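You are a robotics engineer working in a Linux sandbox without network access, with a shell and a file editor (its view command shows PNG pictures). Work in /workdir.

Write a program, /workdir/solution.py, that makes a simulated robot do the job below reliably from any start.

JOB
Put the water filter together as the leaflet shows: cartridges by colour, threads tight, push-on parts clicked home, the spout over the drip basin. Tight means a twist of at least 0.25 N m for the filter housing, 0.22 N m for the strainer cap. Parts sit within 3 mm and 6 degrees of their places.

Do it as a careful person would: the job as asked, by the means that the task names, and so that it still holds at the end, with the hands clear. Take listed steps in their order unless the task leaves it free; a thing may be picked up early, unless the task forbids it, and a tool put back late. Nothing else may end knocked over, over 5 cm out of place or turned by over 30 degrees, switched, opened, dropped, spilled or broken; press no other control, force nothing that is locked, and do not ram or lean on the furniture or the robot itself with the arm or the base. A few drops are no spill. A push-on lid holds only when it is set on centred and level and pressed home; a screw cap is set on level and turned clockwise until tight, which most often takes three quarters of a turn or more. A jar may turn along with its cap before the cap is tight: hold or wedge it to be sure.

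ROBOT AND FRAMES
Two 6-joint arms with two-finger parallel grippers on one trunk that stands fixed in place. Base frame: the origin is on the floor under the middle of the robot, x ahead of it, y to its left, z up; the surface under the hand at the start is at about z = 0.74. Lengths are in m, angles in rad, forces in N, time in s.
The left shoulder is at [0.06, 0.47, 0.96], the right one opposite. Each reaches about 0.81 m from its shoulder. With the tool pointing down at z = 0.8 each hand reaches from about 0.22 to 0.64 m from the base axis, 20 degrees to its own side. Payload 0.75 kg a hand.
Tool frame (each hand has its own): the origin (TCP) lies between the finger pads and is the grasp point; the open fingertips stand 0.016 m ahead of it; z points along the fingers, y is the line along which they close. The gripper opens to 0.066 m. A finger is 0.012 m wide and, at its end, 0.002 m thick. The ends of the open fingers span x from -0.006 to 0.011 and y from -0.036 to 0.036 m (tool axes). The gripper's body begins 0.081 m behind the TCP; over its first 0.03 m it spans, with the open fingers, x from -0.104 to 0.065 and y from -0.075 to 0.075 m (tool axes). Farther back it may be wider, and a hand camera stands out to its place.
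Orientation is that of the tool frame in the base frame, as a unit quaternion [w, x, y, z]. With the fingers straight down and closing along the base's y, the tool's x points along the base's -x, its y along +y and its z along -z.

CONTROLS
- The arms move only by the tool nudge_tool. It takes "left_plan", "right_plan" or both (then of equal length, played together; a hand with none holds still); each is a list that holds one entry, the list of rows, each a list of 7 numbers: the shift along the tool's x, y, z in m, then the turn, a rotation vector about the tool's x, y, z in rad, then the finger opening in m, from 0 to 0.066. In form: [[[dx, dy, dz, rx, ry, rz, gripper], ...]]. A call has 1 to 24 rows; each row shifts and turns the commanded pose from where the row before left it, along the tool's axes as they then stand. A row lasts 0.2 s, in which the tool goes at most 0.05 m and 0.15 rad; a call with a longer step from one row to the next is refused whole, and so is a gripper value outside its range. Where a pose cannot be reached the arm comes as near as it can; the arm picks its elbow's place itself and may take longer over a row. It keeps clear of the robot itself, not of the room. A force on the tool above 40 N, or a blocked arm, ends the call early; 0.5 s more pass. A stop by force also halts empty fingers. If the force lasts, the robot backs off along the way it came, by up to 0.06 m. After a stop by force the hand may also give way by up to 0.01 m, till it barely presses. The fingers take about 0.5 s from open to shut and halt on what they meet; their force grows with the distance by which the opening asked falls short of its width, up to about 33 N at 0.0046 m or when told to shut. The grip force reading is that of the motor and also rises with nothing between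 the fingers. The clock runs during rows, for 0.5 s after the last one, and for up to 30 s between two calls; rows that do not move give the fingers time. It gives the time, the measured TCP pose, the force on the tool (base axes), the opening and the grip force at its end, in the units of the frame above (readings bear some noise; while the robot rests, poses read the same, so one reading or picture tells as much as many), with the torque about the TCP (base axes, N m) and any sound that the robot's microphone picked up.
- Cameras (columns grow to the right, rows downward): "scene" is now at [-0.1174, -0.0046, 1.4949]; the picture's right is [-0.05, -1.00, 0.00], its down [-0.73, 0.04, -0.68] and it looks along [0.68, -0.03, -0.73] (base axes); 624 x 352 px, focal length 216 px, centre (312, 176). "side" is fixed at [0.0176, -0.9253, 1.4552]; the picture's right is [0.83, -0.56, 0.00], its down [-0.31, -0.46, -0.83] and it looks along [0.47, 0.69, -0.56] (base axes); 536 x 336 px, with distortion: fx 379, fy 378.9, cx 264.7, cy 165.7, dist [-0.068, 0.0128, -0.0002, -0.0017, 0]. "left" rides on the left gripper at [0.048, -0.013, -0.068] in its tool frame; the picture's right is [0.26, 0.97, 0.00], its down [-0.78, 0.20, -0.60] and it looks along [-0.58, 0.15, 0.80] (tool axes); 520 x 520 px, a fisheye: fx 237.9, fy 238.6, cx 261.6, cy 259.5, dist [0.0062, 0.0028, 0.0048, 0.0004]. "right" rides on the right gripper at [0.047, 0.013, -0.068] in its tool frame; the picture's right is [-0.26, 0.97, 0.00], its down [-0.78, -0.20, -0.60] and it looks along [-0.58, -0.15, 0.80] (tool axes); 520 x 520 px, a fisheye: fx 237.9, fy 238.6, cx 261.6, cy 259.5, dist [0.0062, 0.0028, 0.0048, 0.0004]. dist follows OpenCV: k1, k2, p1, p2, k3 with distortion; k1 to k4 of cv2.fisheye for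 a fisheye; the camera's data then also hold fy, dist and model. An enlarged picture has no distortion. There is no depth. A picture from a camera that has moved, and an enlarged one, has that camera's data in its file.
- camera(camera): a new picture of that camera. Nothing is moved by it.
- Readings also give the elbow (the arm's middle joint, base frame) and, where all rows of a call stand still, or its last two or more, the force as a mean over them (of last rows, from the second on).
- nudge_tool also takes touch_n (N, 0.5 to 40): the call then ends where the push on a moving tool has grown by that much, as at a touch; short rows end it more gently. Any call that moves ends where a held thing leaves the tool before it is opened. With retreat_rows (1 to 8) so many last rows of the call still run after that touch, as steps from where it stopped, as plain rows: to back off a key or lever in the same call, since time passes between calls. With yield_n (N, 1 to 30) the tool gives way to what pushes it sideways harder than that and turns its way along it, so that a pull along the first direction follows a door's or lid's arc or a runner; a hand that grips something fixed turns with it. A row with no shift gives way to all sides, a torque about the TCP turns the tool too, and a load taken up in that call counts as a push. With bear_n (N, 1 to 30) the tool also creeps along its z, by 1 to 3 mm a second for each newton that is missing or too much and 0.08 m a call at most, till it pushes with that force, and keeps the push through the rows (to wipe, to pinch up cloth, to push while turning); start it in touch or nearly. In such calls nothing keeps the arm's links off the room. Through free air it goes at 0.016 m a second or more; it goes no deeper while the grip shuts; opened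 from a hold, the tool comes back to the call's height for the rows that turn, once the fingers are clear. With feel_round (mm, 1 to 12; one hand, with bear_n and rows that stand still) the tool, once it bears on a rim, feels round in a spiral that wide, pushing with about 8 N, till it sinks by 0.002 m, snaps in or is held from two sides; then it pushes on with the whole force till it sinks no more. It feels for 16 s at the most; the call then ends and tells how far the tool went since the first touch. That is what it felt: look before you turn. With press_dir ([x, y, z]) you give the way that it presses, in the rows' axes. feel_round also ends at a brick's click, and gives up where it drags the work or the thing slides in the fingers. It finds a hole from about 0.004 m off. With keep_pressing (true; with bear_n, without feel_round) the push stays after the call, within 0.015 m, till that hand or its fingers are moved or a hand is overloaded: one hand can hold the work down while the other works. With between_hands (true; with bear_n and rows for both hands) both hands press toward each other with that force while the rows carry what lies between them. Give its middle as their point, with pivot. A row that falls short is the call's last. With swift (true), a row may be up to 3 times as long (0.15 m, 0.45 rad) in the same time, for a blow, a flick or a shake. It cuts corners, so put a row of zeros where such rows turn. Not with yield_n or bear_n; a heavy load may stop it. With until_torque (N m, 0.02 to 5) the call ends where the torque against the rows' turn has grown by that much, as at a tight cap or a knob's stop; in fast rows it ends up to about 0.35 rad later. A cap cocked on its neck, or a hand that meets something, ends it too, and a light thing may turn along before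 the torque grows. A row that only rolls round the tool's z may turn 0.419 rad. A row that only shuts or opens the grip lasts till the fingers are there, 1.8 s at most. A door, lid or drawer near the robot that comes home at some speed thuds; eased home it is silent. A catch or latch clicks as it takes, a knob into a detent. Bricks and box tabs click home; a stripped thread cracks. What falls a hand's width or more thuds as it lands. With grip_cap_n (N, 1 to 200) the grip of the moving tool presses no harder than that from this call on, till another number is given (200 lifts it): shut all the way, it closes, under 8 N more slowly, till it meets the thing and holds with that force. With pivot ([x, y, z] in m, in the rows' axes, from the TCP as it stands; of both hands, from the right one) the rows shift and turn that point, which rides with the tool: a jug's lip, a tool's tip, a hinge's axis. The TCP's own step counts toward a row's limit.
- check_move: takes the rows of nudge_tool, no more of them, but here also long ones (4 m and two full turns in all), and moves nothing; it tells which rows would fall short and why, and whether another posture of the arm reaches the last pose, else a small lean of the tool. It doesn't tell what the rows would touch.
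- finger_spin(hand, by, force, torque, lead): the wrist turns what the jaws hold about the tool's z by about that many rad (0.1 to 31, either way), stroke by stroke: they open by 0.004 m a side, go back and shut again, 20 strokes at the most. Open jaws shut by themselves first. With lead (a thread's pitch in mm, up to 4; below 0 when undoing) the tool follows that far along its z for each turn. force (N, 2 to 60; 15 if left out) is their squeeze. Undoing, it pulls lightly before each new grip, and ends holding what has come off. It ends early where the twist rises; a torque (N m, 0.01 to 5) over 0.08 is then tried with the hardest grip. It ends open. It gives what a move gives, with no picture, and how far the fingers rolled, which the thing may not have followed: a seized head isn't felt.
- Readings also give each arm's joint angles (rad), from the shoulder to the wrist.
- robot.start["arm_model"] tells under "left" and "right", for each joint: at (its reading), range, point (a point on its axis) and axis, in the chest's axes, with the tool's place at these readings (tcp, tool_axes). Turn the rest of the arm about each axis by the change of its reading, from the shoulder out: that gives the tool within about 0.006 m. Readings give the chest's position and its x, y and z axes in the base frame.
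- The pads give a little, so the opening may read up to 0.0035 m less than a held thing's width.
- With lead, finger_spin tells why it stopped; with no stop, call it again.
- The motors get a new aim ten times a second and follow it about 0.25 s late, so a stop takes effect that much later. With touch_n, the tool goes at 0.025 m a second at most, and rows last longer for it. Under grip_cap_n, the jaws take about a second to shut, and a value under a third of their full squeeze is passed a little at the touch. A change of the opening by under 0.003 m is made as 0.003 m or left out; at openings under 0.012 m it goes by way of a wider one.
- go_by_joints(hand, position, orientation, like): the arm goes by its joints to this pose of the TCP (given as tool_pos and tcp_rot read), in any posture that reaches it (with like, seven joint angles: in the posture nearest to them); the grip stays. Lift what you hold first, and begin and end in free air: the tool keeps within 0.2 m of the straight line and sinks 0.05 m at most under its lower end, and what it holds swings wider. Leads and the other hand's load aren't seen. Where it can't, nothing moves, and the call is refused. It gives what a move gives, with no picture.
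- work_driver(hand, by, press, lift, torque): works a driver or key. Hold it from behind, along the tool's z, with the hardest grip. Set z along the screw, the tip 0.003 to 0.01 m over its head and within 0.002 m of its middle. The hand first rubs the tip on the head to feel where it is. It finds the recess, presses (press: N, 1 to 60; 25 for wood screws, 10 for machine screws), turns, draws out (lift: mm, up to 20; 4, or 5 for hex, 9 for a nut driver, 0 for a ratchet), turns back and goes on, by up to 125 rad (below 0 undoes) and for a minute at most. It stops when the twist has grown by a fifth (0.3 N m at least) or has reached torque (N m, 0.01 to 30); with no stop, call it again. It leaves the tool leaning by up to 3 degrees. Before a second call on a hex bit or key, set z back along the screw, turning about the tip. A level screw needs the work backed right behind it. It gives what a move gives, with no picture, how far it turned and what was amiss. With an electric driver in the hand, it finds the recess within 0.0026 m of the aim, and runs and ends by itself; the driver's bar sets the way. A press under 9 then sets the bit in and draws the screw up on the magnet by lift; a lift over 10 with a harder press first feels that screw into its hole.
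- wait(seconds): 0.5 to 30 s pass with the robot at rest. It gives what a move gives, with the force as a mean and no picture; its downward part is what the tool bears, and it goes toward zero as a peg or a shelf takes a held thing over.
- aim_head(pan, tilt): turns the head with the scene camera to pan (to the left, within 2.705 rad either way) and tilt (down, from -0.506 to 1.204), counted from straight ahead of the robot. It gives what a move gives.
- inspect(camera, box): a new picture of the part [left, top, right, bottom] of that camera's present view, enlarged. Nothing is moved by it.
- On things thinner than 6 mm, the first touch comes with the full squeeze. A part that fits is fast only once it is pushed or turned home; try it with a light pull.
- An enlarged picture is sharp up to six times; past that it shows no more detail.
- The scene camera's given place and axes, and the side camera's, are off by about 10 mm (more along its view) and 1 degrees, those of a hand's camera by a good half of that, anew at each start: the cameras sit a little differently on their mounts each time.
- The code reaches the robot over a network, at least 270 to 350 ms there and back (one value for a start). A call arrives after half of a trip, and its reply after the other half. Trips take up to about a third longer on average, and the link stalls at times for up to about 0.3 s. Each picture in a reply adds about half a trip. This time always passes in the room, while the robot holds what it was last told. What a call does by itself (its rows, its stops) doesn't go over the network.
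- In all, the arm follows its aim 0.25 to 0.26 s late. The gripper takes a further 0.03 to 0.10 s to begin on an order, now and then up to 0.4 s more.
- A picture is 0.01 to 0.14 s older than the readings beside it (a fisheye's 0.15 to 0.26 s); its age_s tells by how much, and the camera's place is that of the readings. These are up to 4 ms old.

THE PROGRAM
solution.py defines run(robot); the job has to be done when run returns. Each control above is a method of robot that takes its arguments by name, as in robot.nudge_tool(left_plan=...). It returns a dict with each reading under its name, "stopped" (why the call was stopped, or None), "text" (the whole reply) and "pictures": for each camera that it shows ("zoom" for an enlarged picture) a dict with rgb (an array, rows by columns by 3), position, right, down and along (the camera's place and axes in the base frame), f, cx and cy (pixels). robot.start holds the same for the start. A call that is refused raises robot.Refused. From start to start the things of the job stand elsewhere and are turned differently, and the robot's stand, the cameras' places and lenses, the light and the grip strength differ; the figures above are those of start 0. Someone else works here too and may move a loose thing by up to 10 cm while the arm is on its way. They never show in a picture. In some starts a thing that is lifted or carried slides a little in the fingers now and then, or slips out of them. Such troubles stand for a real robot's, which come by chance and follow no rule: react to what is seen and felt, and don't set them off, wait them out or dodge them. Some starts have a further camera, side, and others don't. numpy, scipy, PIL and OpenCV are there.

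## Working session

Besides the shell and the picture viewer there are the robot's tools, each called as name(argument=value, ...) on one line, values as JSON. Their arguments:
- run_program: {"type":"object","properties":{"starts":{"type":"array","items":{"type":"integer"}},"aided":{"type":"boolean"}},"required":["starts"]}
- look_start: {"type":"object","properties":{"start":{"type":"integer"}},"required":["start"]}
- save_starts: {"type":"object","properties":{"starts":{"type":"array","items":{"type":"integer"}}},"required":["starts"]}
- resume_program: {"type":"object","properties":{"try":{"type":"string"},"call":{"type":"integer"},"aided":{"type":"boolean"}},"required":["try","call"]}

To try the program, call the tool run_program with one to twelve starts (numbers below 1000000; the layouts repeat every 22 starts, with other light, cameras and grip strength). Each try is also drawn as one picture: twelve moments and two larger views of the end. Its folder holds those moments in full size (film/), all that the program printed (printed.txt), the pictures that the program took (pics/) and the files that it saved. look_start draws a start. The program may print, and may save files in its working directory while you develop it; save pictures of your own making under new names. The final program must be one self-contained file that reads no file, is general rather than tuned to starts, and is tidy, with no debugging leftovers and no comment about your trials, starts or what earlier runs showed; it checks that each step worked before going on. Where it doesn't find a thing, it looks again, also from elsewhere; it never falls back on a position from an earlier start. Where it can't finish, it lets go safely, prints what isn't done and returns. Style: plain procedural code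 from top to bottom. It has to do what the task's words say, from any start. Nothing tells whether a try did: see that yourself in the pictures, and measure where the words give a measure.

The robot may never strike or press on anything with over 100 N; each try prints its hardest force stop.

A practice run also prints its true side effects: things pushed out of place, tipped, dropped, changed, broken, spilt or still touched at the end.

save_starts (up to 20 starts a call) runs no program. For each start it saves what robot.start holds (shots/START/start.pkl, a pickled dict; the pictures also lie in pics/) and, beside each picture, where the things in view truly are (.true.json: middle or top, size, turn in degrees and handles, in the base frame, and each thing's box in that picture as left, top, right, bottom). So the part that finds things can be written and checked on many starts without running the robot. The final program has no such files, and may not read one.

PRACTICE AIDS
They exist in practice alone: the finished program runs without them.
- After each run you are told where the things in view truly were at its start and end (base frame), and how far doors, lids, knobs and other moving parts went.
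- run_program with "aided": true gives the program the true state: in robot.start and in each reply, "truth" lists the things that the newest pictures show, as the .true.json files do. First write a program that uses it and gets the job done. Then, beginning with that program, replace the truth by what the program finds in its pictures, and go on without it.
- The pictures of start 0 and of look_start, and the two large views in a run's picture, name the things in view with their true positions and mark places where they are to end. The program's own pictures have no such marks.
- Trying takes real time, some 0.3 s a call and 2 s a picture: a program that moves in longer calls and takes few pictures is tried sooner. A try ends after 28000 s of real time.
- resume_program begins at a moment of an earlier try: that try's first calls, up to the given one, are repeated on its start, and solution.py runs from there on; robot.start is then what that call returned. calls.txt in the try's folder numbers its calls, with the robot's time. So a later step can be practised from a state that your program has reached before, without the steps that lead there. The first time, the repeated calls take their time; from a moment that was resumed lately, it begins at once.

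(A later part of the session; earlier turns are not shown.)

```bash
cd /workdir && cat src/i_handling.py src/e_arm.py
```

```text
# ---------------------------------------------------------------- seeing what the hand works on


def hidden_by(hand, view, *left_out):
    """All that a hand's picture shows besides some parts: the table, the other things and the fingers."""
    return TABLE + surroundings(*left_out) + moved(view["tool"], fingers(ARMS[hand]["gap"]))


def fit_part(views, kind, T, others, spread, reach):
    motion, share, count, _ = fit(views, moved(T, SHAPES[kind]), others, T[:3, 3], np.diag(spread), reach)
    return motion @ T, share * min(count / 30, 1)


def look_at(robot, hand, kind, T):
    """An enlarged picture of a part at T, or of its lower end if it is tall."""
    points = apply(T, surface_points(kind))
    return look_closely(robot, hand, points[points[:, 2] < points[:, 2].min() + 0.09])


def locate_stand(hand, view, stand):
    """Finds exactly where a stand is, and with it what rests on it."""
    load, stand["last"] = [part for part in ROOM["parts"] if part["T"] is not None and rests_on(stand, part)], stand["T"]
    score, T = find_part(view, stand, hidden_by(hand, view, stand, *load), 0.13)
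    if score > CONVINCING:
        for thing in (stand, *load):
            thing["T"] = T @ inv(stand["last"]) @ thing["T"]


def locate(robot, hand, part):
    """Finds exactly where a part rests, from where the hand is. False if it is not about where it was expected."""
    kind, expected, stand = part["kind"], part["T"], stand_of(part["kind"])
    view = classify(balanced(look(robot, hand)))
    if rests_on(stand, part):
        locate_stand(hand, view, stand)
    part["last"] = part["T"]
    others = hidden_by(hand, view, part)
    score, T = find_part(view, part, others, 0.13)
    if score < CONVINCING:
        part.update(T=None, level=False, missed=part["missed"] + [expected])
        return False
    tilt = 0.03 if kind == "spout" or not part["level"] else 0.01
    part["T"] = fit_part([view, look_at(robot, hand, kind, T)], kind, T, others, [0.002, 0.002, 0.001, tilt, tilt, 0.05], 12)[0]
    part["missed"] = []
    closest = min(np.linalg.norm(turn_vector(part["T"][:3, :3] @ rot_z(spin) @ expected[:3, :3].T)) for spin in spins(kind))
    return np.linalg.norm((part["T"] - expected)[:3, 3]) < 0.025 and closest < 15 * DEG


def fit_held(views, kind, T, others):
    """Where a held part is: about at T, unless the pictures show that it has slid or tipped. None if they don't show it."""
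    at, solids = views[0]["tool"], SHAPES[kind]
    pinch = apply(at, [FINGER_X, 0, 0.008])
    pads = apply(at, [(FINGER_X + x, 0, z) for x in (-0.005, 0, 0.005) for z in (-0.008, -0.002, 0.004, 0.01, 0.015)])

    def laid(guess, spread, reach):
        freedom = np.diag(spread) @ np.kron(np.eye(2), at[:3, :3].T)
        motion, share, count, _ = fit(views, moved(guess, solids), others, pinch, freedom, reach)
        share *= distance_to(moved(motion @ guess, solids), pads).min() < 0.001
        return (share - 0.2) * count ** 0.75, share * min(count / 60, 1), motion @ guess

    firm, guesses = laid(T, [0.001, 0.0005, 0.001, 0.003, 0.01, 0.008], 10), [T]
    if firm[1] < 0.6:
        ways = [turned_about(pinch, turn(angle * DEG * at[:3, 1])) @ T for angle in range(-54, 55, 6)]
        places = grid_of(np.arange(-0.012, 0.013, 0.002), np.arange(-0.006, 0.031, 0.002)) @ at[:3, [0, 2, 1]].T
        places = places[distance_to(moved(T, solids), pads - places[:, None]).min(1) < 0.002]
        guesses += [T for _, T in search(unexplained(classify(balanced(views[0])), others), solids, ways, places, np.inf)[:5]]
        guesses += [T @ pose(along * UP) for along in np.arange(-0.024, 0.013, 0.006) if kind == "spout"]
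    slid = max([laid(guess, [0.004, 0.0007, 0.004, 0.03, 0.12, 0.05], 32) for guess in guesses], key=lambda option: option[0])
    _, share, T = slid if slid[0] > firm[0] and slid[1] > 1.1 * firm[1] + 0.02 else firm
    return T if share > 0.3 else None


def see_grip(hand, views):
    """Notes how the held part lies in the fingers. A ring that is squashed out of shape is taken to lie as it was gripped."""
    arm, at = ARMS[hand], views[0]["tool"]
    if arm["holds"]["kind"] != "ring" or arm["gap"] > 0.05:
        T = fit_held(views, arm["holds"]["kind"], at @ arm["grip"], hidden_by(hand, views[0]))
        arm["grip"] = arm["grip"] if T is None else inv(at) @ T


def see_base(hand, views):
    """The base's pose as this hand sees it from where it is, or as noted if it is hidden. Notes where the base has slid to."""
    arm, at = ARMS[hand], views[0]["tool"]
    around = TABLE + moved(at, fingers(arm["gap"]))
    around += [solid for part in ROOM["parts"] if part["T"] is not None and not part["on"]
               for solid in moved(held_pose(hand) if part is arm["holds"] else part["T"], SHAPES[part["kind"]])]
    load = [solid for part in ROOM["parts"] if part["on"] for solid in moved(inv(ROOM["base"]), shape_of(part))]
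    best = (0.4, ROOM["base"])
    for within in (0, 0.03, 0.13):
        start = seek_base(classify(balanced(views[0])), around, within) if within else ROOM["base"]
        if start is not None:
            freedom = np.diag([0.003, 0.003, 0.002, 0.006, 0.006, 0.012])
            motion, share, count, _ = fit(views, moved(start, BASE), around + moved(start, load), at[:3, 3], freedom, 16)
            best = max(best, (share * min(count / 40, 1), motion @ start), key=lambda option: option[0])
        if best[0] > 0.55:
            break
    shift_base(best[1])
    return best[1]


def as_if_exact(views, base):
    """The views with their cameras moved so that the base, which they show at this pose, lies where it is noted."""
    return [dict(view, T=ROOM["base"] @ inv(base) @ view["T"], tool=ROOM["base"] @ inv(base) @ view["tool"]) for view in views]


# ---------------------------------------------------------------- taking parts and setting them down

SQUEEZE, TOUCH = dict(ring=8, gauze=12), 4


def held_pose(hand):
    return tool(hand) @ ARMS[hand]["grip"]


def above_table(at):
    """The tool's pose, raised if its fingertips would touch the table."""
    corners = apply(at, [(FINGER_X + x, y, FINGER_END) for x in (-0.006, 0.006) for y in (-0.03, 0.03)])
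    return shifted(at, max(TABLE_TOP + 0.0003 - corners[:, 2].min(), 0) * UP)


def approach(robot, hand, at, width):
    """Brings the open fingers from their backed-off pose round a part."""
    ARMS[hand]["opening"] = opening_for(width)
    slide(robot, hand, at @ pose([0, 0, -0.035]))
    slide(robot, hand, at, stride=0.008)
    trim(robot, hand, at, np.array([0, 0, 0.01]))


def back_off(robot, hand):
    slide(robot, hand, tool(hand) @ pose([0, 0, -BACK_OFF]))


def still_held(robot, hand):
    """Whether the part is still between the fingers, as their opening shows. If it is gone they open, and it counts as lost."""
    arm = ARMS[hand]
    if arm["holds"] is not None and (arm["slipped"] or arm["gap"] < 0.36 * arm["width"]):
        arm["holds"].update(T=None, last=held_pose(hand), level=False, on=False)
        arm["holds"] = None
        set_opening(robot, hand, WIDE_OPEN, grip_cap_n=200)
    return arm["holds"] is not None


def take(robot, hand, part, at, width):
    """Grips a part with the tool at a pose, corrected by a look from near by, and lifts it."""
    arm = ARMS[hand]
    grip, expected = inv(at) @ part["T"], part["T"]
    arm["opening"] = WIDE_OPEN
    travel(robot, hand, angles_for(hand, at @ pose([0, 0, -BACK_OFF])))
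    if not locate(robot, hand, part):
        return False
    if len(spins(part["kind"])) > 4:
        part["T"] = pose(part["T"][:3, 3], turn_onto(expected[:3, 2], part["T"][:3, 2]) @ expected[:3, :3])
    else:
        part["T"] = min(part["T"] @ pose(R=rot_z(spins(part["kind"]))), key=lambda T: np.linalg.norm(difference(T, expected)[3:]))
    at = above_table(part["T"] @ inv(grip))
    if np.isinf(strain(angles_for(hand, at), True)):
        return False
    approach(robot, hand, at, width)
    if part["kind"] == "ring" and not rests_on(stand_of("ring"), part):
        push(robot, hand, np.array([FINGER_X, 0, FINGER_END]), TOUCH)
    set_opening(robot, hand, 0, grip_cap_n=SQUEEZE.get(part["kind"], 200))
    missed = difference(inv(tool(hand)) @ at, np.eye(4)) * [1, 0, 1, 0, 1, 0]
    arm.update(holds=part, grip=twist(missed, np.zeros(3)) @ inv(at) @ part["T"], width=width, taken_at=tool(hand), slipped=False)
    if not still_held(robot, hand):
        back_off(robot, hand)
        return False
    slide(robot, hand, shifted(tool(hand), lift_for(part) * UP), stride=0.008)
    return still_held(robot, hand)


def let_go(robot, hand):
    """Opens the fingers and backs off the way they came."""
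    arm = ARMS[hand]
    ease(robot, hand)
    arm["holds"]["T"] = held_pose(hand)
    set_opening(robot, hand, opening_for(arm["width"]), grip_cap_n=200)
    arm["holds"] = None
    back_off(robot, hand)


def best_pose(hand, places, rise):
    """Of some places, each with a cost, the pose for the held part that suits the arm best; None if none will do."""
    arm = ARMS[hand]
    poses = [(T @ pose(R=rot_z(spin)), extra) for T, extra in places for spin in spins(arm["holds"]["kind"])]
    for lenient in (False, True) if poses else ():
        tools = np.array([T for T, _ in poses]) @ inv(arm["grip"])
        cost = tool_costs(hand, tools, arm["width"], surroundings(), rise, lenient) + [extra for _, extra in poses]
        if np.isfinite(cost.min()):
            return poses[cost.argmin()][0]
    return None


def carry(robot, hand, places, rise):
    """Carries the held part to over the best of some places. Returns its pose there, None if that can't be done."""
    T = best_pose(hand, places, rise)
    if T is not None:
        travel(robot, hand, angles_for(hand, shifted(T, rise * UP) @ inv(ARMS[hand]["grip"])))
    return T if still_held(robot, hand) else None


def height_over(hand, T):
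    return (held_pose(hand) - T)[2, 3]


def touch_down(robot, hand, T):
    """Lowers the held part step by step till it rests on something, which should be when it is at T."""
    slide(robot, hand, shifted(tool(hand), -0.008 * UP), stride=0.004)
    asked = height_over(hand, T)
    while asked > -0.004 and height_over(hand, T) - asked < 0.006 and still_held(robot, hand):
        step = min(asked + 0.0045, 0.007)
        glide(robot, hand, -step * UP)
        asked -= step


def put_down(robot, hand, place=None):
    """Sets the held part down: at this place or, if it has slid so that this won't do, at any free one or where it was taken."""
    arm = ARMS[hand]
    part, T = arm["holds"], None
    for _ in range(3):
        T = None if place is None else carry(robot, hand, [(place, 0)], LIFT)
        for lying in (False, True):
            if T is None and still_held(robot, hand):
                T = carry(robot, hand, [(free, 0) for free in resting_places(part["kind"], lying, surroundings())], LIFT)
        before, place = arm["grip"], T
        if T is None:
            break
        see_grip(hand, [look(robot, hand)])
        if (abs(difference(arm["grip"], before)) < np.repeat([0.006, 3 * DEG], 3)).all():
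            break
    if T is None and still_held(robot, hand):
        T = arm["taken_at"] @ arm["grip"]
        travel(robot, hand, angles_for(hand, shifted(arm["taken_at"], LIFT * UP)))
    if still_held(robot, hand):
        touch_down(robot, hand, T)
    if still_held(robot, hand):
        let_go(robot, hand)
        part.update(T=shifted(T, (part["T"] - T)[:3, 3] * [1, 1, 0]), level=True)
# ---------------------------------------------------------------- the arms' geometry

SIDE = dict(left=-1, right=1)
UPPER_ARM, FOREARM, HAND_LENGTH = np.array([0.05955, 0, 0.3]), 0.3, 0.1998
ARMS = {}


def shoulder(hand):
    return np.array([0.06, -0.47 * SIDE[hand], 0.96])


def chain(hand, angles):
    """For joint angles (any stack of six): the tool's pose, a point on each joint's axis and these axes."""
    a = np.moveaxis(np.asarray(angles), -1, 0)
    waist = rot_z(a[0])
    fore = waist @ rot_y(a[1] + a[2])
    rolled = fore @ rot_z(a[3])
    R = rolled @ rot_y(a[4]) @ rot_z(a[5])
    elbow = shoulder(hand) + waist @ rot_y(a[1]) @ UPPER_ARM
    wrist = elbow + FOREARM * fore[..., 2]
    root = 0 * elbow + shoulder(hand)
    axes = [waist[..., 2], waist[..., 1], waist[..., 1], fore[..., 2], rolled[..., 1], R[..., 2]]
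    return pose(wrist + HAND_LENGTH * R[..., 2], R), np.stack([root, root, elbow] + 3 * [wrist], -2), np.stack(axes, -2)


def solve_chain(hand, T):
    """The joint angles, elbow up and wrist bent down, for tool poses; nan where out of reach."""
    w = T[..., :3, 3] - HAND_LENGTH * T[..., :3, 2] - shoulder(hand)
    upper, crook = np.linalg.norm(UPPER_ARM), np.arctan2(UPPER_ARM[0], UPPER_ARM[2])
    cosine = (np.sum(w * w, -1) - upper ** 2 - FOREARM ** 2) / (2 * upper * FOREARM)
    bend = np.arccos(np.where(abs(cosine) <= 1, cosine, np.nan))
    raised = np.arctan2(np.hypot(w[..., 0], w[..., 1]), w[..., 2]) - crook
    raised = raised - np.arctan2(FOREARM * np.sin(bend), upper + FOREARM * np.cos(bend))
    M = np.swapaxes(rot_z(heading(w)) @ rot_y(raised + bend + crook), -1, -2) @ T[..., :3, :3]
    return np.stack([heading(w), raised, bend + crook, heading(M[..., 2]), np.arccos(np.clip(M[..., 2, 2], -1, 1)),
                     np.arctan2(M[..., 2, 1], -M[..., 2, 0])], -1)


def jacobian(hand, angles, point):
    """How each joint shifts a point of the tool and turns the tool."""
    _, points, axes = chain(hand, angles)
    return np.hstack([np.cross(axes, point - points), axes]).T


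def loads(hand, angles):
    """The torque of the arm's own weight about each joint."""
    T, points, axes = chain(hand, angles)
    masses = [(1, 8, 0.35 * points[..., 1, :] + 0.65 * points[..., 2, :]), (2, 8, (points[..., 2, :] + points[..., 3, :]) / 2),
              (5, 7, T[..., :3, 3] + T[..., :3, :3] @ [-0.012, 0, -0.105])]
    return sum(weight * np.cross(axes, centre[..., None, :] - points)[..., 2] * -(np.arange(6) <= last).astype(float)
               for last, weight, centre in masses)


# An arm's faults: six joint offsets, six sags under load, the shift of its stand and the turn of its camera.
FAULT_USUAL = np.concatenate([np.zeros(6), [0, 0, 0, -0.01, -0.015, 0], np.zeros(6)])
FAULT_SPREAD = np.concatenate([[0.04, 0.02, 0.02, 0.05, 0.05, 0.05], [1e-6, 0.001, 0.002, 0.01, 0.01, 0.01], [0.02] * 3, [0.008] * 3])


def true_pose(hand, angles, faults=None):
    """Where the tool really is when the joints read these angles."""
    faults = ARMS[hand]["faults"] if faults is None else faults
    return shifted(chain(hand, angles + faults[:6] + faults[6:12] * loads(hand, angles))[0], faults[12:15])


def angles_for(hand, T):
    """What the joints have to read for the tool to be really at T."""
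    faults = ARMS[hand]["faults"]
    angles = solve_chain(hand, shifted(T, -faults[12:15]))
    return angles - faults[:6] - faults[6:12] * loads(hand, angles - faults[:6])


def tool(hand):
    return true_pose(hand, ARMS[hand]["angles"])


def mount(hand, faults=None):
    """The camera's pose in the tool's frame. Its turn is reckoned about the fingertips, whose place in the picture is known."""
    faults = ARMS[hand]["faults"] if faults is None else faults
    return turned_about(np.array([FINGER_X, 0, FINGER_END]), turn(faults[15:])) @ ARMS[hand]["mount"]


def learn_faults(hand):
    """Fits the arm's faults to all places from which its camera has seen the base."""
    arm = ARMS[hand]
    angles, cameras, weights = [np.array(column) for column in zip(*arm["sightings"])]

    def misfit(u):
        faults = FAULT_USUAL + u * FAULT_SPREAD
        off = cameras @ inv(true_pose(hand, angles, faults) @ mount(hand, faults))
        shift = np.einsum("nij,nj->ni", off[:, :3], cameras[:, :, 3]) - cameras[:, :3, 3]
        return np.append(np.einsum("nij,nj->ni", weights, np.hstack([shift, turn_vector(off[:, :3, :3])])), u)

    best = least_squares(misfit, (arm["faults"] - FAULT_USUAL) / FAULT_SPREAD, loss="soft_l1", f_scale=2)
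    arm["faults"] = FAULT_USUAL + best.x * FAULT_SPREAD
    return best.fun[:6 * len(angles)].reshape(-1, 6)


# ---------------------------------------------------------------- moving the arms

DROOP = np.array([0, 0.0027, 0.0023, 0, 0.008, 0])
PLAY = np.array([0.0045, 0.0065, 0.005, 0.001, 0.001, 0.002])
PLAY_PER_LOAD = np.array([0, 0.0008, 0, 0, 0, 0])
SOFTNESS = np.array([0.015, 0.0038, 0.0038, 0.018, 0.014, 0.02])
HEARD = dict(clicks=0, clock=0.0)


def quaternion_pose(p, q):
    return pose(p, Rotation.from_quat(np.roll(q, -1)).as_matrix())


def note_readings(reply):
    HEARD["clock"] = reply["clock"]
    HEARD["clicks"] += any(word in str(reply.get("heard")) for word in ("snap", "click"))
    for hand, arm in ARMS.items():
        arm["read"] = quaternion_pose(reply[hand + "_tool_pos"], reply[hand + "_tcp_rot"])
        told = np.array(reply[hand + "_joint angles"])[[0, 1, 3, 4, 5, 6]] * ([1, 1, 1, 1, 1, 1] if hand == "right" else [-1, 1, 1, -1, 1, -1])
        arm["angles"] = told + joint_step(hand, told, arm["read"])
        arm["gap"] = reply[hand + "_finger_gap"]
        arm["wrench"] = np.append(reply.get(hand + "_mean force", reply[hand + "_ft_force"]), reply[hand + "_torque"])


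def joint_step(hand, angles, T):
    """The small change of the angles that brings the chain's tool to T."""
    now = chain(hand, angles)[0]
    scale = np.array([1, 1, 1, 0.15, 0.15, 0.15])
    J = jacobian(hand, angles, now[:3, 3]) * scale[:, None]
    return np.linalg.solve(J.T @ J + 1e-4 * np.eye(6), J.T @ (difference(T, now) * scale))


def meet_arms(robot):
    for hand in SIDE:
        ARMS[hand] = dict(faults=FAULT_USUAL, sightings=[], way=np.zeros(6), bias=np.zeros(6), opening=WIDE_OPEN, holds=None, slipped=False)
    note_readings(robot.start)
    for hand, arm in ARMS.items():
        arm["aim"] = arm["angles"].copy()
        arm["lens"] = make_view(robot.start["pictures"][hand])
        arm["told_mount"] = arm["mount"] = inv(arm["read"]) @ arm["lens"]["T"]


def lag(hand, angles, way):
    """How far the joints come to rest from their aim: they droop, and friction holds them back on their way."""
    load = loads(hand, angles)
    return DROOP * load - way * (PLAY + PLAY_PER_LOAD * abs(load))


def send(robot, hand, aims, **options):
    """Commands the joint angles aims, one row for each (more where the step is too long), and notes the readings."""
    arm, rows = ARMS[hand], []
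    before = chain(hand, arm["aim"])[0]
    for T in chain(hand, np.array(aims))[0]:
        step = inv(before) @ T
        turned = turn_vector(step[:3, :3])
        count = int(max(np.linalg.norm(step[:3, 3]) / 0.048, np.linalg.norm(turned) / 0.145)) + 1
        rows += [[*(turn(-turned * k / count) @ step[:3, 3] / count), *(turned / count), arm["opening"]] for k in range(count)]
        before = T
    for first in range(0, len(rows), 24):
        reply = robot.nudge_tool(**{hand + "_plan": [np.array(rows[first:first + 24]).tolist()]}, **options)
        note_readings(reply)
        if reply["stopped"]:
            break
    arm["aim"] = np.array(aims[-1])
    if reply["stopped"] or "out of reach" in reply["text"]:
        settle_aim(robot, hand, arm["angles"] - lag(hand, arm["angles"], 0))
    arm["slipped"] |= "left the tool" in str(reply["stopped"])
    return reply


def follow(robot, hand, path, rest=1, free=True, **options):
    """Takes the joints through the angles of path, one row for each, with their lag allowed for.

    A move that ends in free air tells how much the lag differs from what was expected.
    """
    arm, aims = ARMS[hand], []
    path, turning_point = [angles for angles in path if not np.isnan(angles).any()] or [arm["angles"]], arm["angles"]
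    for angles in path:
        going = abs(angles - turning_point) > 0.002
        arm["way"] = np.where(going, np.sign(angles - turning_point), arm["way"])
        turning_point = np.where(going, angles, turning_point)
        aims.append(angles - lag(hand, angles, arm["way"]) - arm["bias"])
    reply = send(robot, hand, aims + aims[-1:] * rest, **options)
    if free and not reply["stopped"] and abs(arm["angles"] - path[-1]).max() < 0.04:
        arm["bias"] = np.clip(arm["bias"] + 0.6 * (arm["angles"] - path[-1]), -0.03, 0.03)
    return reply


def settle_aim(robot, hand, angles):
    """Goes to these angles by the joints, after which the commanded pose is known exactly."""
    T = chain(hand, angles)[0]
    told = np.insert(angles, 2, 0) * [SIDE[hand], 1, 1, 1, SIDE[hand], 1, SIDE[hand]]
    try:
        note_readings(robot.go_by_joints(hand=hand, position=T[:3, 3].tolist(), like=told.tolist(),
                                         orientation=np.roll(Rotation.from_matrix(T[:3, :3]).as_quat(), 1).tolist()))
        ARMS[hand].update(aim=angles, way=np.zeros(6), bias=np.zeros(6))
    except robot.Refused:
        ARMS[hand].update(aim=ARMS[hand]["angles"], way=np.zeros(6), bias=-lag(hand, ARMS[hand]["angles"], 0))


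def ease(robot, hand):
    """Takes the push off whatever the hand bears on, so that it doesn't spring when it comes free."""
    arm = ARMS[hand]
    send(robot, hand, [arm["angles"] - lag(hand, arm["angles"], 0.5 * arm["way"]) - arm["bias"]] * 2)


def glide(robot, hand, shift):
    """Shifts the commanded pose without turning it, which the arm follows most exactly."""
    rows = int(np.linalg.norm(shift) / 0.003) + 1
    shares = np.minimum(np.arange(1, rows + 2) / rows, 1)[:, None]
    aims = solve_chain(hand, shifted(chain(hand, ARMS[hand]["aim"])[0], shares * shift))
    if not np.isnan(aims).any():
        send(robot, hand, aims)


def creep(robot, hand, step, rows=1):
    """Moves the joints by a small step from where they are, taking up the play of those that turn round."""
    arm = ARMS[hand]
    way = np.where(step != 0, np.sign(step), arm["way"])
    start = arm["aim"] + 0.9 * (lag(hand, arm["angles"], arm["way"]) - lag(hand, arm["angles"], way))
    arm["way"] = way
    return send(robot, hand, [start + step * min(k / rows, 1) for k in range(1, rows + 2)])


def correct(robot, hand, goal, point, within):
    """One step that brings a point riding with the tool towards its goal, sparing joints that would move too little.

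    within is what counts as near enough sideways, in height and in tilt. Returns False if it is near enough already.
    """
    arm = ARMS[hand]
    scale = 1 / np.repeat(within, [2, 1, 3])
    now = tool(hand) @ pose(point)
    error = difference(goal @ pose(point), now)
    rows = int(np.linalg.norm(error[:3]) / 0.003) + 1
    error = error * scale
    if max(np.hypot(*error[:2]), abs(error[2]), np.linalg.norm(error[3:])) < 1:
        return False
    J = jacobian(hand, arm["angles"], now[:3, 3]) * scale[:, None]
    options = []
    for moving in itertools.product((False, True), repeat=6):
        step = np.linalg.solve((J * moving).T @ (J * moving) + np.eye(6) / (0.02 * rows) ** 2, (J * moving).T @ error)
        doubt = np.where(step * arm["way"] > 0, 0.0003, 0.15 * PLAY + 0.0003) * moving
        options.append((np.sum((error - J @ step) ** 2) + np.sum((J * doubt) ** 2), step))
    creep(robot, hand, min(options, key=lambda option: option[0])[1], rows)
    return True


def trim(robot, hand, goal, point, within=(0.001, 0.0012, 1.5 * DEG)):
    for _ in range(3):
        if not correct(robot, hand, goal, point, within):
            break


def torques_for(hand, point, force):
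    """The joints' torques for a push straight down through a point of the tool."""
    return jacobian(hand, ARMS[hand]["angles"], apply(tool(hand), point))[:3].T @ (-force * UP)


def push(robot, hand, point, force):
    """Pushes straight down through a point of the tool, by aiming each soft joint beyond where it is, and eases off."""
    arm, torques = ARMS[hand], torques_for(hand, point, force)
    full = arm["angles"] - lag(hand, arm["angles"], np.tanh(torques)) - arm["bias"] + SOFTNESS * torques
    send(robot, hand, [*np.linspace(arm["aim"], full, 8), full, full, full])
    send(robot, hand, np.linspace(arm["aim"], arm["angles"] - lag(hand, arm["angles"], 0) - arm["bias"], 5))
    arm["way"] = np.zeros(6)


def set_opening(robot, hand, opening, **options):
    ARMS[hand]["opening"] = float(np.clip(opening, 0, WIDE_OPEN))
    send(robot, hand, [ARMS[hand]["aim"]] * 2, **options)


def joint_line(hand, start, end, pace=1.0):
    """Angles from start to end, one for each row, setting off and arriving gently."""
    poses = chain(hand, np.linspace(start, end, 9))[0]
    steps = inv(poses[:-1]) @ poses[1:]
    rows = 8 * max(np.linalg.norm(steps[:, :3, 3], axis=1).max() / 0.042, np.linalg.norm(turn_vector(steps[:, :3, :3]), axis=1).max() / 0.12,
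                   abs(end - start).max() / 1.2) / pace
    speed = np.minimum(1, np.minimum(np.arange(1, int(rows) + 4), np.arange(int(rows) + 3, 0, -1)) / 2.5)
    return start + (end - start) * (np.cumsum(speed) / speed.sum())[:, None]


def straight_line(start, end, stride):
    """Poses from start to end, one for each row."""
    step = difference(end, start)
    count = int(max(np.linalg.norm(step[:3]), 0.3 * np.linalg.norm(step[3:])) / stride) + 1
    return np.array([twist(step * k / count, start[:3, 3]) @ start for k in range(1, count + 1)])


def slide(robot, hand, *goals, stride=0.012):
    """Moves the tool straight to each of the goals. Where something holds it back it eases off, and the result is False."""
    path = np.vstack([angles_for(hand, straight_line(a, b, stride)) for a, b in zip((tool(hand), *goals), goals)])
    path = path[~np.isnan(path).any(1)]
    if not len(path) or follow(robot, hand, path)["stopped"]:
        return False
    if np.linalg.norm((tool(hand) - true_pose(hand, path[-1]))[:3, 3]) > 0.012:
        ARMS[hand]["bias"] = np.zeros(6)
        ease(robot, hand)
        return False
    return True


# ---------------------------------------------------------------- the hands' cameras


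def hand_view(hand, picture):
    view = make_view(picture)
    read = view["T"] @ inv(ARMS[hand]["told_mount"])
    view["angles"] = ARMS[hand]["angles"] + joint_step(hand, ARMS[hand]["angles"], read)
    view["tool"] = true_pose(hand, view["angles"])
    view["T"] = view["tool"] @ mount(hand)
    return view


def look(robot, hand):
    return hand_view(hand, robot.camera(camera=hand)["pictures"][hand])


def look_closely(robot, hand, points):
    """An enlarged picture from a hand's camera that shows these points."""
    pixels = project(dict(ARMS[hand]["lens"], T=tool(hand) @ mount(hand)), points)
    low, high = pixels.min(0), pixels.max(0)
    half = np.clip((high - low).max() / 2 + 12, 105, 150)
    middle = np.clip((low + high) / 2, half + 1, 519 - half)
    reply = robot.inspect(camera=hand, box=np.append(middle - half, middle + half).tolist())
    return hand_view(hand, reply["pictures"]["zoom"])
```

```bash
cd /workdir && cat src/g_plan.py && cat tools/ed.py && cat tools/lg.sh && cat exp/devlog.py | head -80
```

```text
# ---------------------------------------------------------------- planning: postures, grips and ways

ROOM = dict(parts=[])
BACK_OFF, LIFT, REGRIP_COST = 0.055, 0.04, 6
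LOWEST, HIGHEST = np.array([-2.9, -1.7, 0.52, -2.7, 0.22, -2.9]), np.array([2.9, 1.185, 2.95, 2.7, 2.08, 2.9])
SPARE = np.array([0, 0.025, 0.15, 0.25, 0.1, 0.1])


def leaning(azimuth, lean):
    """The tool's axes when it points down and, by lean, outwards along azimuth."""
    return rot_z(azimuth) @ rot_y(-lean) @ DOWNWARD


def rest_angles(hand):
    return solve_chain(hand, pose([0.27, -0.62 * SIDE[hand], 1.1], leaning(-35 * DEG * SIDE[hand], 0)))


def strain(angles, lenient=False):
    """How awkward postures are; infinite where the arm cannot take them. Plans keep a margin that a lenient check gives up."""
    _, _, elbow, forearm, wrist, roll = np.moveaxis(angles, -1, 0)
    fine = ((angles > LOWEST - lenient * SPARE) & (angles < HIGHEST + lenient * SPARE)).all(-1)
    cost = (np.maximum(1 - elbow, 0) / 0.35) ** 2 + (np.maximum(0.55 - wrist, 0) / 0.22) ** 2 + (forearm / 1.8) ** 2 + (roll / 2.8) ** 4
    return np.where(fine, cost, np.inf)


def within_reach(hand, T):
    """Angles for pose T, drawn in towards the shoulder and stood more upright as far as it takes."""
    inward = unit((shoulder(hand) - T[:3, 3]) * [1, 1, 0])
    tried = [(shift + 0.12 * share, pose(T[:3, 3] + shift * inward, turn(share * turn_vector(turn_onto(T[:3, 2], -UP))) @ T[:3, :3]))
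             for shift in np.arange(-0.06, 0.4, 0.01) for share in (0, 0.25, 0.5, 1)]
    angles = angles_for(hand, np.array([T for _, T in tried]))
    return angles[np.argmin(np.array([abs(change) for change, _ in tried]) + 0.01 * strain(angles))]


def loose_parts(kind=None):
    return [part for part in ROOM["parts"] if kind in (None, part["kind"]) and not part["on"] and part["kind"] not in FIXTURES]


def shape_of(part):
    return moved(part["T"], SHAPES[part["kind"]])


def whereabouts(part):
    """Where a part is or, if it has gone missing, where it last was; None if it was never seen."""
    return part["last"] if part["T"] is None else part["T"]


def stand_of(kind):
    return next((part for part in ROOM["parts"] if part["kind"] == STAND.get(kind) and part["T"] is not None), None)


def rests_on(stand, part):
    if stand is None or STAND.get(part["kind"]) != stand["kind"] or whereabouts(part) is None:
        return False
    return any(np.linalg.norm((whereabouts(stand) @ T - whereabouts(part))[:3, 3]) < 0.012 for T in ON_STAND[part["kind"]])


def surroundings(*left_out):
    """The solids of everything on the table, but for some parts and what the hands hold."""
    held = [arm["holds"] for arm in ARMS.values()]
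    parts = [part for part in ROOM["parts"] if part["T"] is not None and not any(part is other for other in [*left_out, *held])]
    return TRUNK + moved(ROOM["base"], BASE) + [solid for part in parts for solid in shape_of(part)]


def clearance(tools, balls, solids, floor=TABLE_TOP):
    """For each of a stack of poses, how far the balls that ride with it stay from the solids and the table."""
    points = apply(tools, balls[:, :3])
    flat = points.reshape(-1, 3)
    gap = flat[:, 2] - floor
    for s in solids:
        near = np.flatnonzero(np.sum((flat - s["T"][:3, 3]) ** 2, 1) < (bulk(s) + 0.075) ** 2)
        gap[near] = np.minimum(gap[near], distance_to([s], flat[near]))
    return (gap.reshape(points.shape[:2]) - balls[:, 3]).min(1)


def part_balls(kind, T=np.eye(4)):
    """Points on a part's surface, as balls of no size."""
    return np.pad(apply(T, surface_points(kind)), ((0, 0), (0, 1)))


def opening_for(width):
    return min(width + 0.018, WIDE_OPEN)


@functools.cache
def grips(kind):
    """All ways to grip a part: the tool's poses in the part's frame, the widths, and what each is good for."""
    found = []
    for middle, closing, width, depth, use in grip_lines(kind):
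        across = unit(UP - closing[2] * closing) if closing[2] < 0.9 else np.eye(3)[0]
        for sign in (1, -1)[:1 + (len(spins(kind)) == 1)]:
            axes = np.stack([np.cross(sign * closing, -across), sign * closing, -across], 1)
            leans = np.arange(-180, 180, 7.5) * DEG
            to_low_corner = np.clip(leans / (15 * DEG), -1, 1)[:, None] * [0.003 * (kind == "ring"), 0, 0]
            tools = pose(middle, axes @ rot_y(leans)) @ pose([-FINGER_X, 0, -depth] + to_low_corner)
            balls = hand_balls(opening_for(width))
            room = np.min([clearance(tools @ pose([0, 0, -back]), balls, SHAPES[kind], -1) for back in (0, 0.015, 0.03, BACK_OFF)], 0)
            body = np.min([clearance(tools @ pose([0, 0, -back]), balls[20:], SHAPES[kind], -1) for back in (0, 0.03, BACK_OFF)], 0)
            found += [(T, width, use) for T in tools[(room > 0.003) & (body > (0.012 if kind == "spout" else 0))]]
    return [np.array(column) for column in zip(*found)]


def tool_costs(hand, tools, width, solids, rise, lenient=False):
    """What it costs to have the tool at each of these poses, to lift it by rise and to back it off with open fingers."""
    cost, margin = np.full(len(tools), np.inf), -0.003 if lenient else 0.002
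    some = (tools[:, 2, 2] < -0.1) & (abs(tools[:, 2, 1]) < 0.87)
    cost[some] = sum(share * strain(angles_for(hand, T), lenient) for share, T in
                     ((1, tools[some]), (0.3, tools[some] @ pose([0, 0, -BACK_OFF])), (0.5, shifted(tools[some], rise * UP))))
    some = np.isfinite(cost)
    if some.any():
        at, balls = tools[some], hand_balls(opening_for(width))
        tips = clearance(at, balls[:8], solids)
        body = np.min([clearance(at, balls[8:], solids), clearance(shifted(at, rise / 2 * UP), balls, solids)]
                      + [clearance(at @ pose([0, 0, -back]), balls, solids) for back in (BACK_OFF / 2, BACK_OFF)], 0)
        cost[some] += ((np.arccos(np.minimum(-at[:, 2, 2], 1)) / (45 * DEG)) ** 3 + 6 * at[:, 2, 1] ** 2 + 2 * np.maximum(at[:, 2, 0], 0) ** 0.5
                       + np.where((tips > margin - 0.0055) & (body > margin), (np.maximum(0.016 - body, 0) / 0.008) ** 2, np.inf))
    return cost


def grip_costs(hand, kind, T, solids, wanted, rise=LIFT):
    """What each of the wanted grips costs with the part at T, at its best spin; and the tool's pose for it."""
    tools, widths, _ = grips(kind)
    tools = T @ pose(R=rot_z(spins(kind))) @ tools[:, None]
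    cost = np.full(tools.shape[:2], np.inf)
    for width in np.unique(widths[wanted]):
        some = wanted & (widths == width)
        cost[some] = tool_costs(hand, tools[some].reshape(-1, 4, 4), width, solids, rise).reshape(some.sum(), -1)
    return cost.min(1), tools[np.arange(len(cost)), cost.argmin(1)]


def take_costs(part, solids):
    """What each grip on a part costs each hand where the part is, and the tool's poses for them."""
    wanted = grips(part["kind"])[2] != TURNING
    return map(np.array, zip(*[grip_costs(hand, part["kind"], part["T"], solids, wanted, lift_for(part)) for hand in SIDE]))


def seat_of(part):
    return ROOM["base"] @ part["seat"]


def seatings(part):
    """The poses in which a part may be put on, each with its cost: spout and elbow can be swivelled once they are on."""
    yaws = dict(spout=(0, 30, 60, 90), elbow=(0, -45, 45, 90)).get(part["kind"], (0,))
    return [(seat_of(part) @ pose(R=rot_z(yaw * DEG)), (2.5 + abs(yaw) / 45) * (yaw != 0)) for yaw in yaws]


def headroom(part):
    """How high over its seat a part is brought in."""
    return HEADROOM.get(part["kind"], part["sink"] + 0.03)


def lift_for(part):
    """How far a part is lifted when it is taken: right off its seat if it is on there."""
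    on_seat = "seat" in part and np.linalg.norm((part["T"] - seat_of(part))[:2, 3]) < 0.02
    return max(headroom(part), LIFT) if on_seat else LIFT


def upright(T):
    return T[2, 2] > 0.9


def resting_places(kind, lying, solids):
    """Free places where a part can be set down between two grips, standing or lying."""
    ways = [T[:3, :3] for T in ways_to_rest(kind, lying)[::(6 if kind == "spout" else 3) if lying else 2]]
    count = 1 if lying else 8 if len(ways) == 1 else 3
    places = []
    for R in ways:
        spots = shifted(on_table(kind, R), grid_of(np.arange(0.24, 0.6, 0.03), np.arange(-0.42, 0.43, 0.03)))
        free = clearance(spots, part_balls(kind), solids, -1)
        worth = np.minimum(free, 0.06) - 0.1 * np.hypot(spots[:, 0, 3] - 0.36, spots[:, 1, 3])
        chosen = []
        for k in np.argsort(-worth):
            if free[k] > 0.02 and len(chosen) < count and all(np.linalg.norm(spots[k, :3, 3] - T[:3, 3]) > 0.07 for T in chosen):
                chosen.append(spots[k])
        places += chosen
    return places


def places_for(part, solids):
    """Free places for a part: standing, and also lying if it lies now or can't stand."""
    standing = resting_places(part["kind"], False, solids)
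    return standing + ([] if standing and upright(part["T"]) else resting_places(part["kind"], True, solids))


def plan_grip(part):
    """The next move of a part: the hand, the tool's pose, the grip's width, where to set it down (None: on its seat), the cost."""
    kind, solids = part["kind"], surroundings(part)
    if kind == "ring" and stand_of(kind) is not None:
        solids = solids + moved(stand_of(kind)["T"], RIB_ENDS)
    in_part, widths, uses = grips(kind)
    slanting = (kind != "spout") * (np.maximum(np.arccos(np.clip(-in_part[:, 2, 2], -1, 1)) - 45 * DEG, 0) / (6 * DEG)) ** 2
    here, tools = take_costs(part, solids)
    if np.isinf(here.min()):
        return None
    onward = np.min([[grip_costs(hand, kind, T, solids, uses == MOUNTING, headroom(part))[0] + extra for hand in SIDE]
                     for T, extra in seatings(part)], 0) + slanting
    via, places = np.full(onward.shape, -1), []
    if (here + onward).min() > (100 if kind == "spout" else REGRIP_COST + 1):
        places = places_for(part, solids)
        useful = np.isfinite(here).any(0) | (uses == MOUNTING) | (uses == MOVING) & (kind == "elbow")
        there = np.array([[grip_costs(hand, kind, T, solids, useful)[0] for hand in SIDE] for T in places])
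        for _ in range(2 if places else 0):
            through = there + (there + onward).min((1, 2), keepdims=True) + REGRIP_COST
            via = np.where(through.min(0) < onward, through.argmin(0), via)
            onward = np.minimum(onward, through.min(0))
    best = np.unravel_index(np.argmin(here + onward), here.shape)
    if np.isinf(here[best] + onward[best]):
        return None
    return list(SIDE)[best[0]], tools[best], widths[best[1]], places[via[best]] if via[best] >= 0 else None, (here + onward)[best]


def way_clearance(hand, path, solids):
    """How far the hand, what it holds and the forearm stay from everything along a path of angles."""
    arm = ARMS[hand]
    balls = hand_balls(max(arm["gap"], arm["opening"]))
    if arm["holds"] is not None:
        balls = np.vstack([balls, part_balls(arm["holds"]["kind"], arm["grip"])])
    joints = chain(hand, path)[1] + arm["faults"][12:15]
    forearm = pose(joints[:, 3], np.eye(3)), pose((joints[:, 3] + joints[:, 2]) / 2, np.eye(3))
    return np.min([clearance(true_pose(hand, path), balls, solids)]
                  + [clearance(T, np.array([[0, 0, 0, 0.045]]), solids) for T in forearm], 0)


def plan_way(hand, goal):
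    """Joint angles to pass on the way to the angles goal: straight there if that is clear, else over the top."""
    start, solids = ARMS[hand]["angles"], surroundings()
    ends = true_pose(hand, np.array([start, goal]))
    ways = [[start, goal]]
    for height in (0.86, 0.92, 0.98, 1.05, 1.12):
        for inward in (0, 0.1):
            over = [within_reach(hand, shifted(T, max(height - T[2, 3], 0) * UP + inward * unit((shoulder(hand) - T[:3, 3]) * [1, 1, 0])))
                    for T in ends]
            ways += [[start, over[0], goal], [start, over[1], goal], [start, *over, goal]]
    at_ends = np.minimum(way_clearance(hand, np.array([start, goal]), solids), 0.03)
    best = (-np.inf, None)
    for way in ways:
        path = np.vstack([np.linspace(a, b, int(abs(b - a).max() / 0.06) + 8) for a, b in zip(way, way[1:])])
        places = true_pose(hand, path)[:, :3, 3]
        wanted = np.min([np.minimum(end + 0.3 * np.linalg.norm(places - T[:3, 3], axis=1), 0.03) for end, T in zip(at_ends, ends)], 0)
        short = (way_clearance(hand, path, solids) - wanted).min()
        if short > -0.002:
            return way
        best = max(best, (short, way), key=lambda option: option[0])
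    return best[1]


def travel(robot, hand, angles):
    """Takes the hand to these angles, clear of everything; the other arm makes way first.

    Over many calls the commanded pose drifts from the noted aim; where the arm shows that, the aim is set anew.
    """
    for other in ARMS:
        if other != hand:
            park(robot, other)
    arm, way = ARMS[hand], plan_way(hand, angles)
    pace, bias = 1.0 if arm["holds"] is None else 0.8, arm["bias"]
    reply = follow(robot, hand, np.vstack([joint_line(hand, a, b, pace) for a, b in zip(way, way[1:]) if abs(b - a).max() > 1e-4]))
    if not reply["stopped"] and abs(arm["angles"] - angles + bias).max() > 0.035:
        settle_aim(robot, hand, angles - lag(hand, angles, 0))


def park(robot, hand):
    if abs(ARMS[hand]["angles"] - rest_angles(hand)).max() < 0.1:
        return
    way = plan_way(hand, rest_angles(hand))
    follow(robot, hand, np.vstack([joint_line(hand, a, b) for a, b in zip(way, way[1:])]), rest=0)
    settle_aim(robot, hand, rest_angles(hand))
import glob
def _find(a):
    hits=[p for p in sorted(glob.glob('/workdir/src/*.py')) if a in open(p).read()]
    assert len(hits)==1,(hits,a); return hits[0]
def sub(a,b,p=None):
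    p=p or _find(a); s=open(p).read(); assert s.count(a)==1,(s.count(a),p,a); open(p,'w').write(s.replace(a,b))
def between(a,b,new,p=None):
    p=p or _find(a); s=open(p).read(); i=s.index(a); j=s.index(b,i+1) if b else len(s); open(p,'w').write(s[:i]+new+s[j:])
def redef(name,new):
    """replaces the def called name"""
    import re
    p=_find('def %s('%name); s=open(p).read(); i=s.index('def %s('%name); m=re.search(r'\n\n\n(?=\S)',s[i:]); j=i+m.start() if m else len(s.rstrip())
    open(p,'w').write(s[:i]+new.strip('\n')+s[j:])
#!/bin/bash
# lg.sh run_start [from-pattern] : compact log
sed -n '/get_ready/,$p' /workdir/runs/${1/_/_start}/log.txt | sed 's/nudge_tool stopped=stopped in //; s/; the commanded.*//; s/\([0-9]\) \([0-9]*\)s\]/\1]/' | awk '/plan_grip/{h=$0; next} {if(h)print h; h=""; print}' | cut -c1-${2:-140}
# ---- development only: logging
import pickle, time, os, traceback
np.set_printoptions(precision=4, suppress=True, linewidth=220)
CALLS, DEV = [], {}
LOG = open('log.txt', 'w', buffering=1)
FITLOG = open('fitlog.txt', 'w', buffering=1)
FITFILE = open('fits.pkl', 'wb')
def say(*a): print(*a, file=LOG)
class Logged:
    def __init__(self, robot):
        self.robot, self.start, self.Refused, self.n, self.clock = robot, robot.start, robot.Refused, 0, 0
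        self.truth = robot.start.get('truth')
    def __getattr__(self, name):
        f = getattr(self.robot, name)
        def call(**kw):
            try: r = f(**kw)
            except self.Refused as e:
                say('   [%d]' % self.n, name, 'REFUSED', str(e)[:200]); raise
            self.n += 1
            if r.get('truth') is not None: self.truth = r['truth']
            if 'clock' in r: self.clock = r['clock']
            for c, p in (r.get('pictures') or {}).items(): p['tag'] = '%03d_%s' % (self.n, c)
            CALLS.append(dict(n=self.n, name=name, kw=kw, reply={k: v for k, v in r.items() if k != 'pictures'}, aim={h: ARMS[h].get('aim') for h in ARMS}, way={h: ARMS[h]['way'].copy() for h in ARMS}))
            stop = str(r.get('stopped') or '')
            if (stop and 'torque grew' not in stop) or r.get('heard') or 'out of reach' in r.get('text', ''):
                say('   [%d]' % self.n, name, 'stopped=%s' % stop[:90] if stop else '', 'heard=%s' % r.get('heard') if r.get('heard') else '', 'OUT OF REACH' if 'out of reach' in r.get('text', '') else '')
            return r
        return call
def dump(name='calls.pkl', what=None):
    pickle.dump(CALLS if what is None else what, open(name, 'wb'))
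_make_view = make_view
def make_view(picture): return dict(_make_view(picture), tag=picture.get('tag'))
_fit = fit
def fit(views, solids, others, centre, freedom, reach=12, rounds=3):
    r = _fit(views, solids, others, centre, freedom, reach, rounds)
    DEV['lastfit'] = r
    if 'tool' in views[0] and DEV.get('fits'):
        k = DEV['k'] = DEV.get('k', -1) + 1
        import sys
        pickle.dump(dict(n=DEV['robot'].n, views=[{a: b for a, b in v.items() if a not in ('image', 'fits', 'usable')} for v in views], solids=solids, others=others, centre=centre, freedom=freedom, reach=reach, result=r), FITFILE); FITFILE.flush()
        print('fit %d call %d %s/%s: %d solids share %.2f n %.0f' % (k, DEV['robot'].n, sys._getframe(2).f_code.co_name, sys._getframe(1).f_code.co_name, len(solids), r[1], r[2]), 'move', mm(apply(r[0], centre) - centre), np.round(turn_vector(r[0][:3, :3]) / DEG, 1), file=FITLOG)
    return r
def mm(v): return np.round(np.asarray(v) * 1e3, 1)
def checkpoint(robot):
    slim = lambda lens: {k: v for k, v in lens.items() if k not in ('fits', 'image')}
    dump('ck_%d.pkl' % robot.n, ({h: dict(a, lens=slim(a['lens'])) for h, a in ARMS.items()}, dict(ROOM, scene_lens=slim(ROOM['scene_lens'])), robot.n, HEARD)); dump()
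def restore(robot, path):
    arms, room, robot.n, heard = pickle.load(open(path, 'rb')); ARMS.update(arms); ROOM.update(room); HEARD.update(heard)
NAMES={'seal ring':'ring','sediment cartridge':'sediment','carbon cartridge':'carbon','membrane cartridge':'membrane','gauze strainer':'gauze','drip basin':'basin','drip grid':'grid','filter housing':'housing','strainer cap':'cap','inlet elbow':'elbow','tap knob':'knob','swan-neck spout':'spout'}
```

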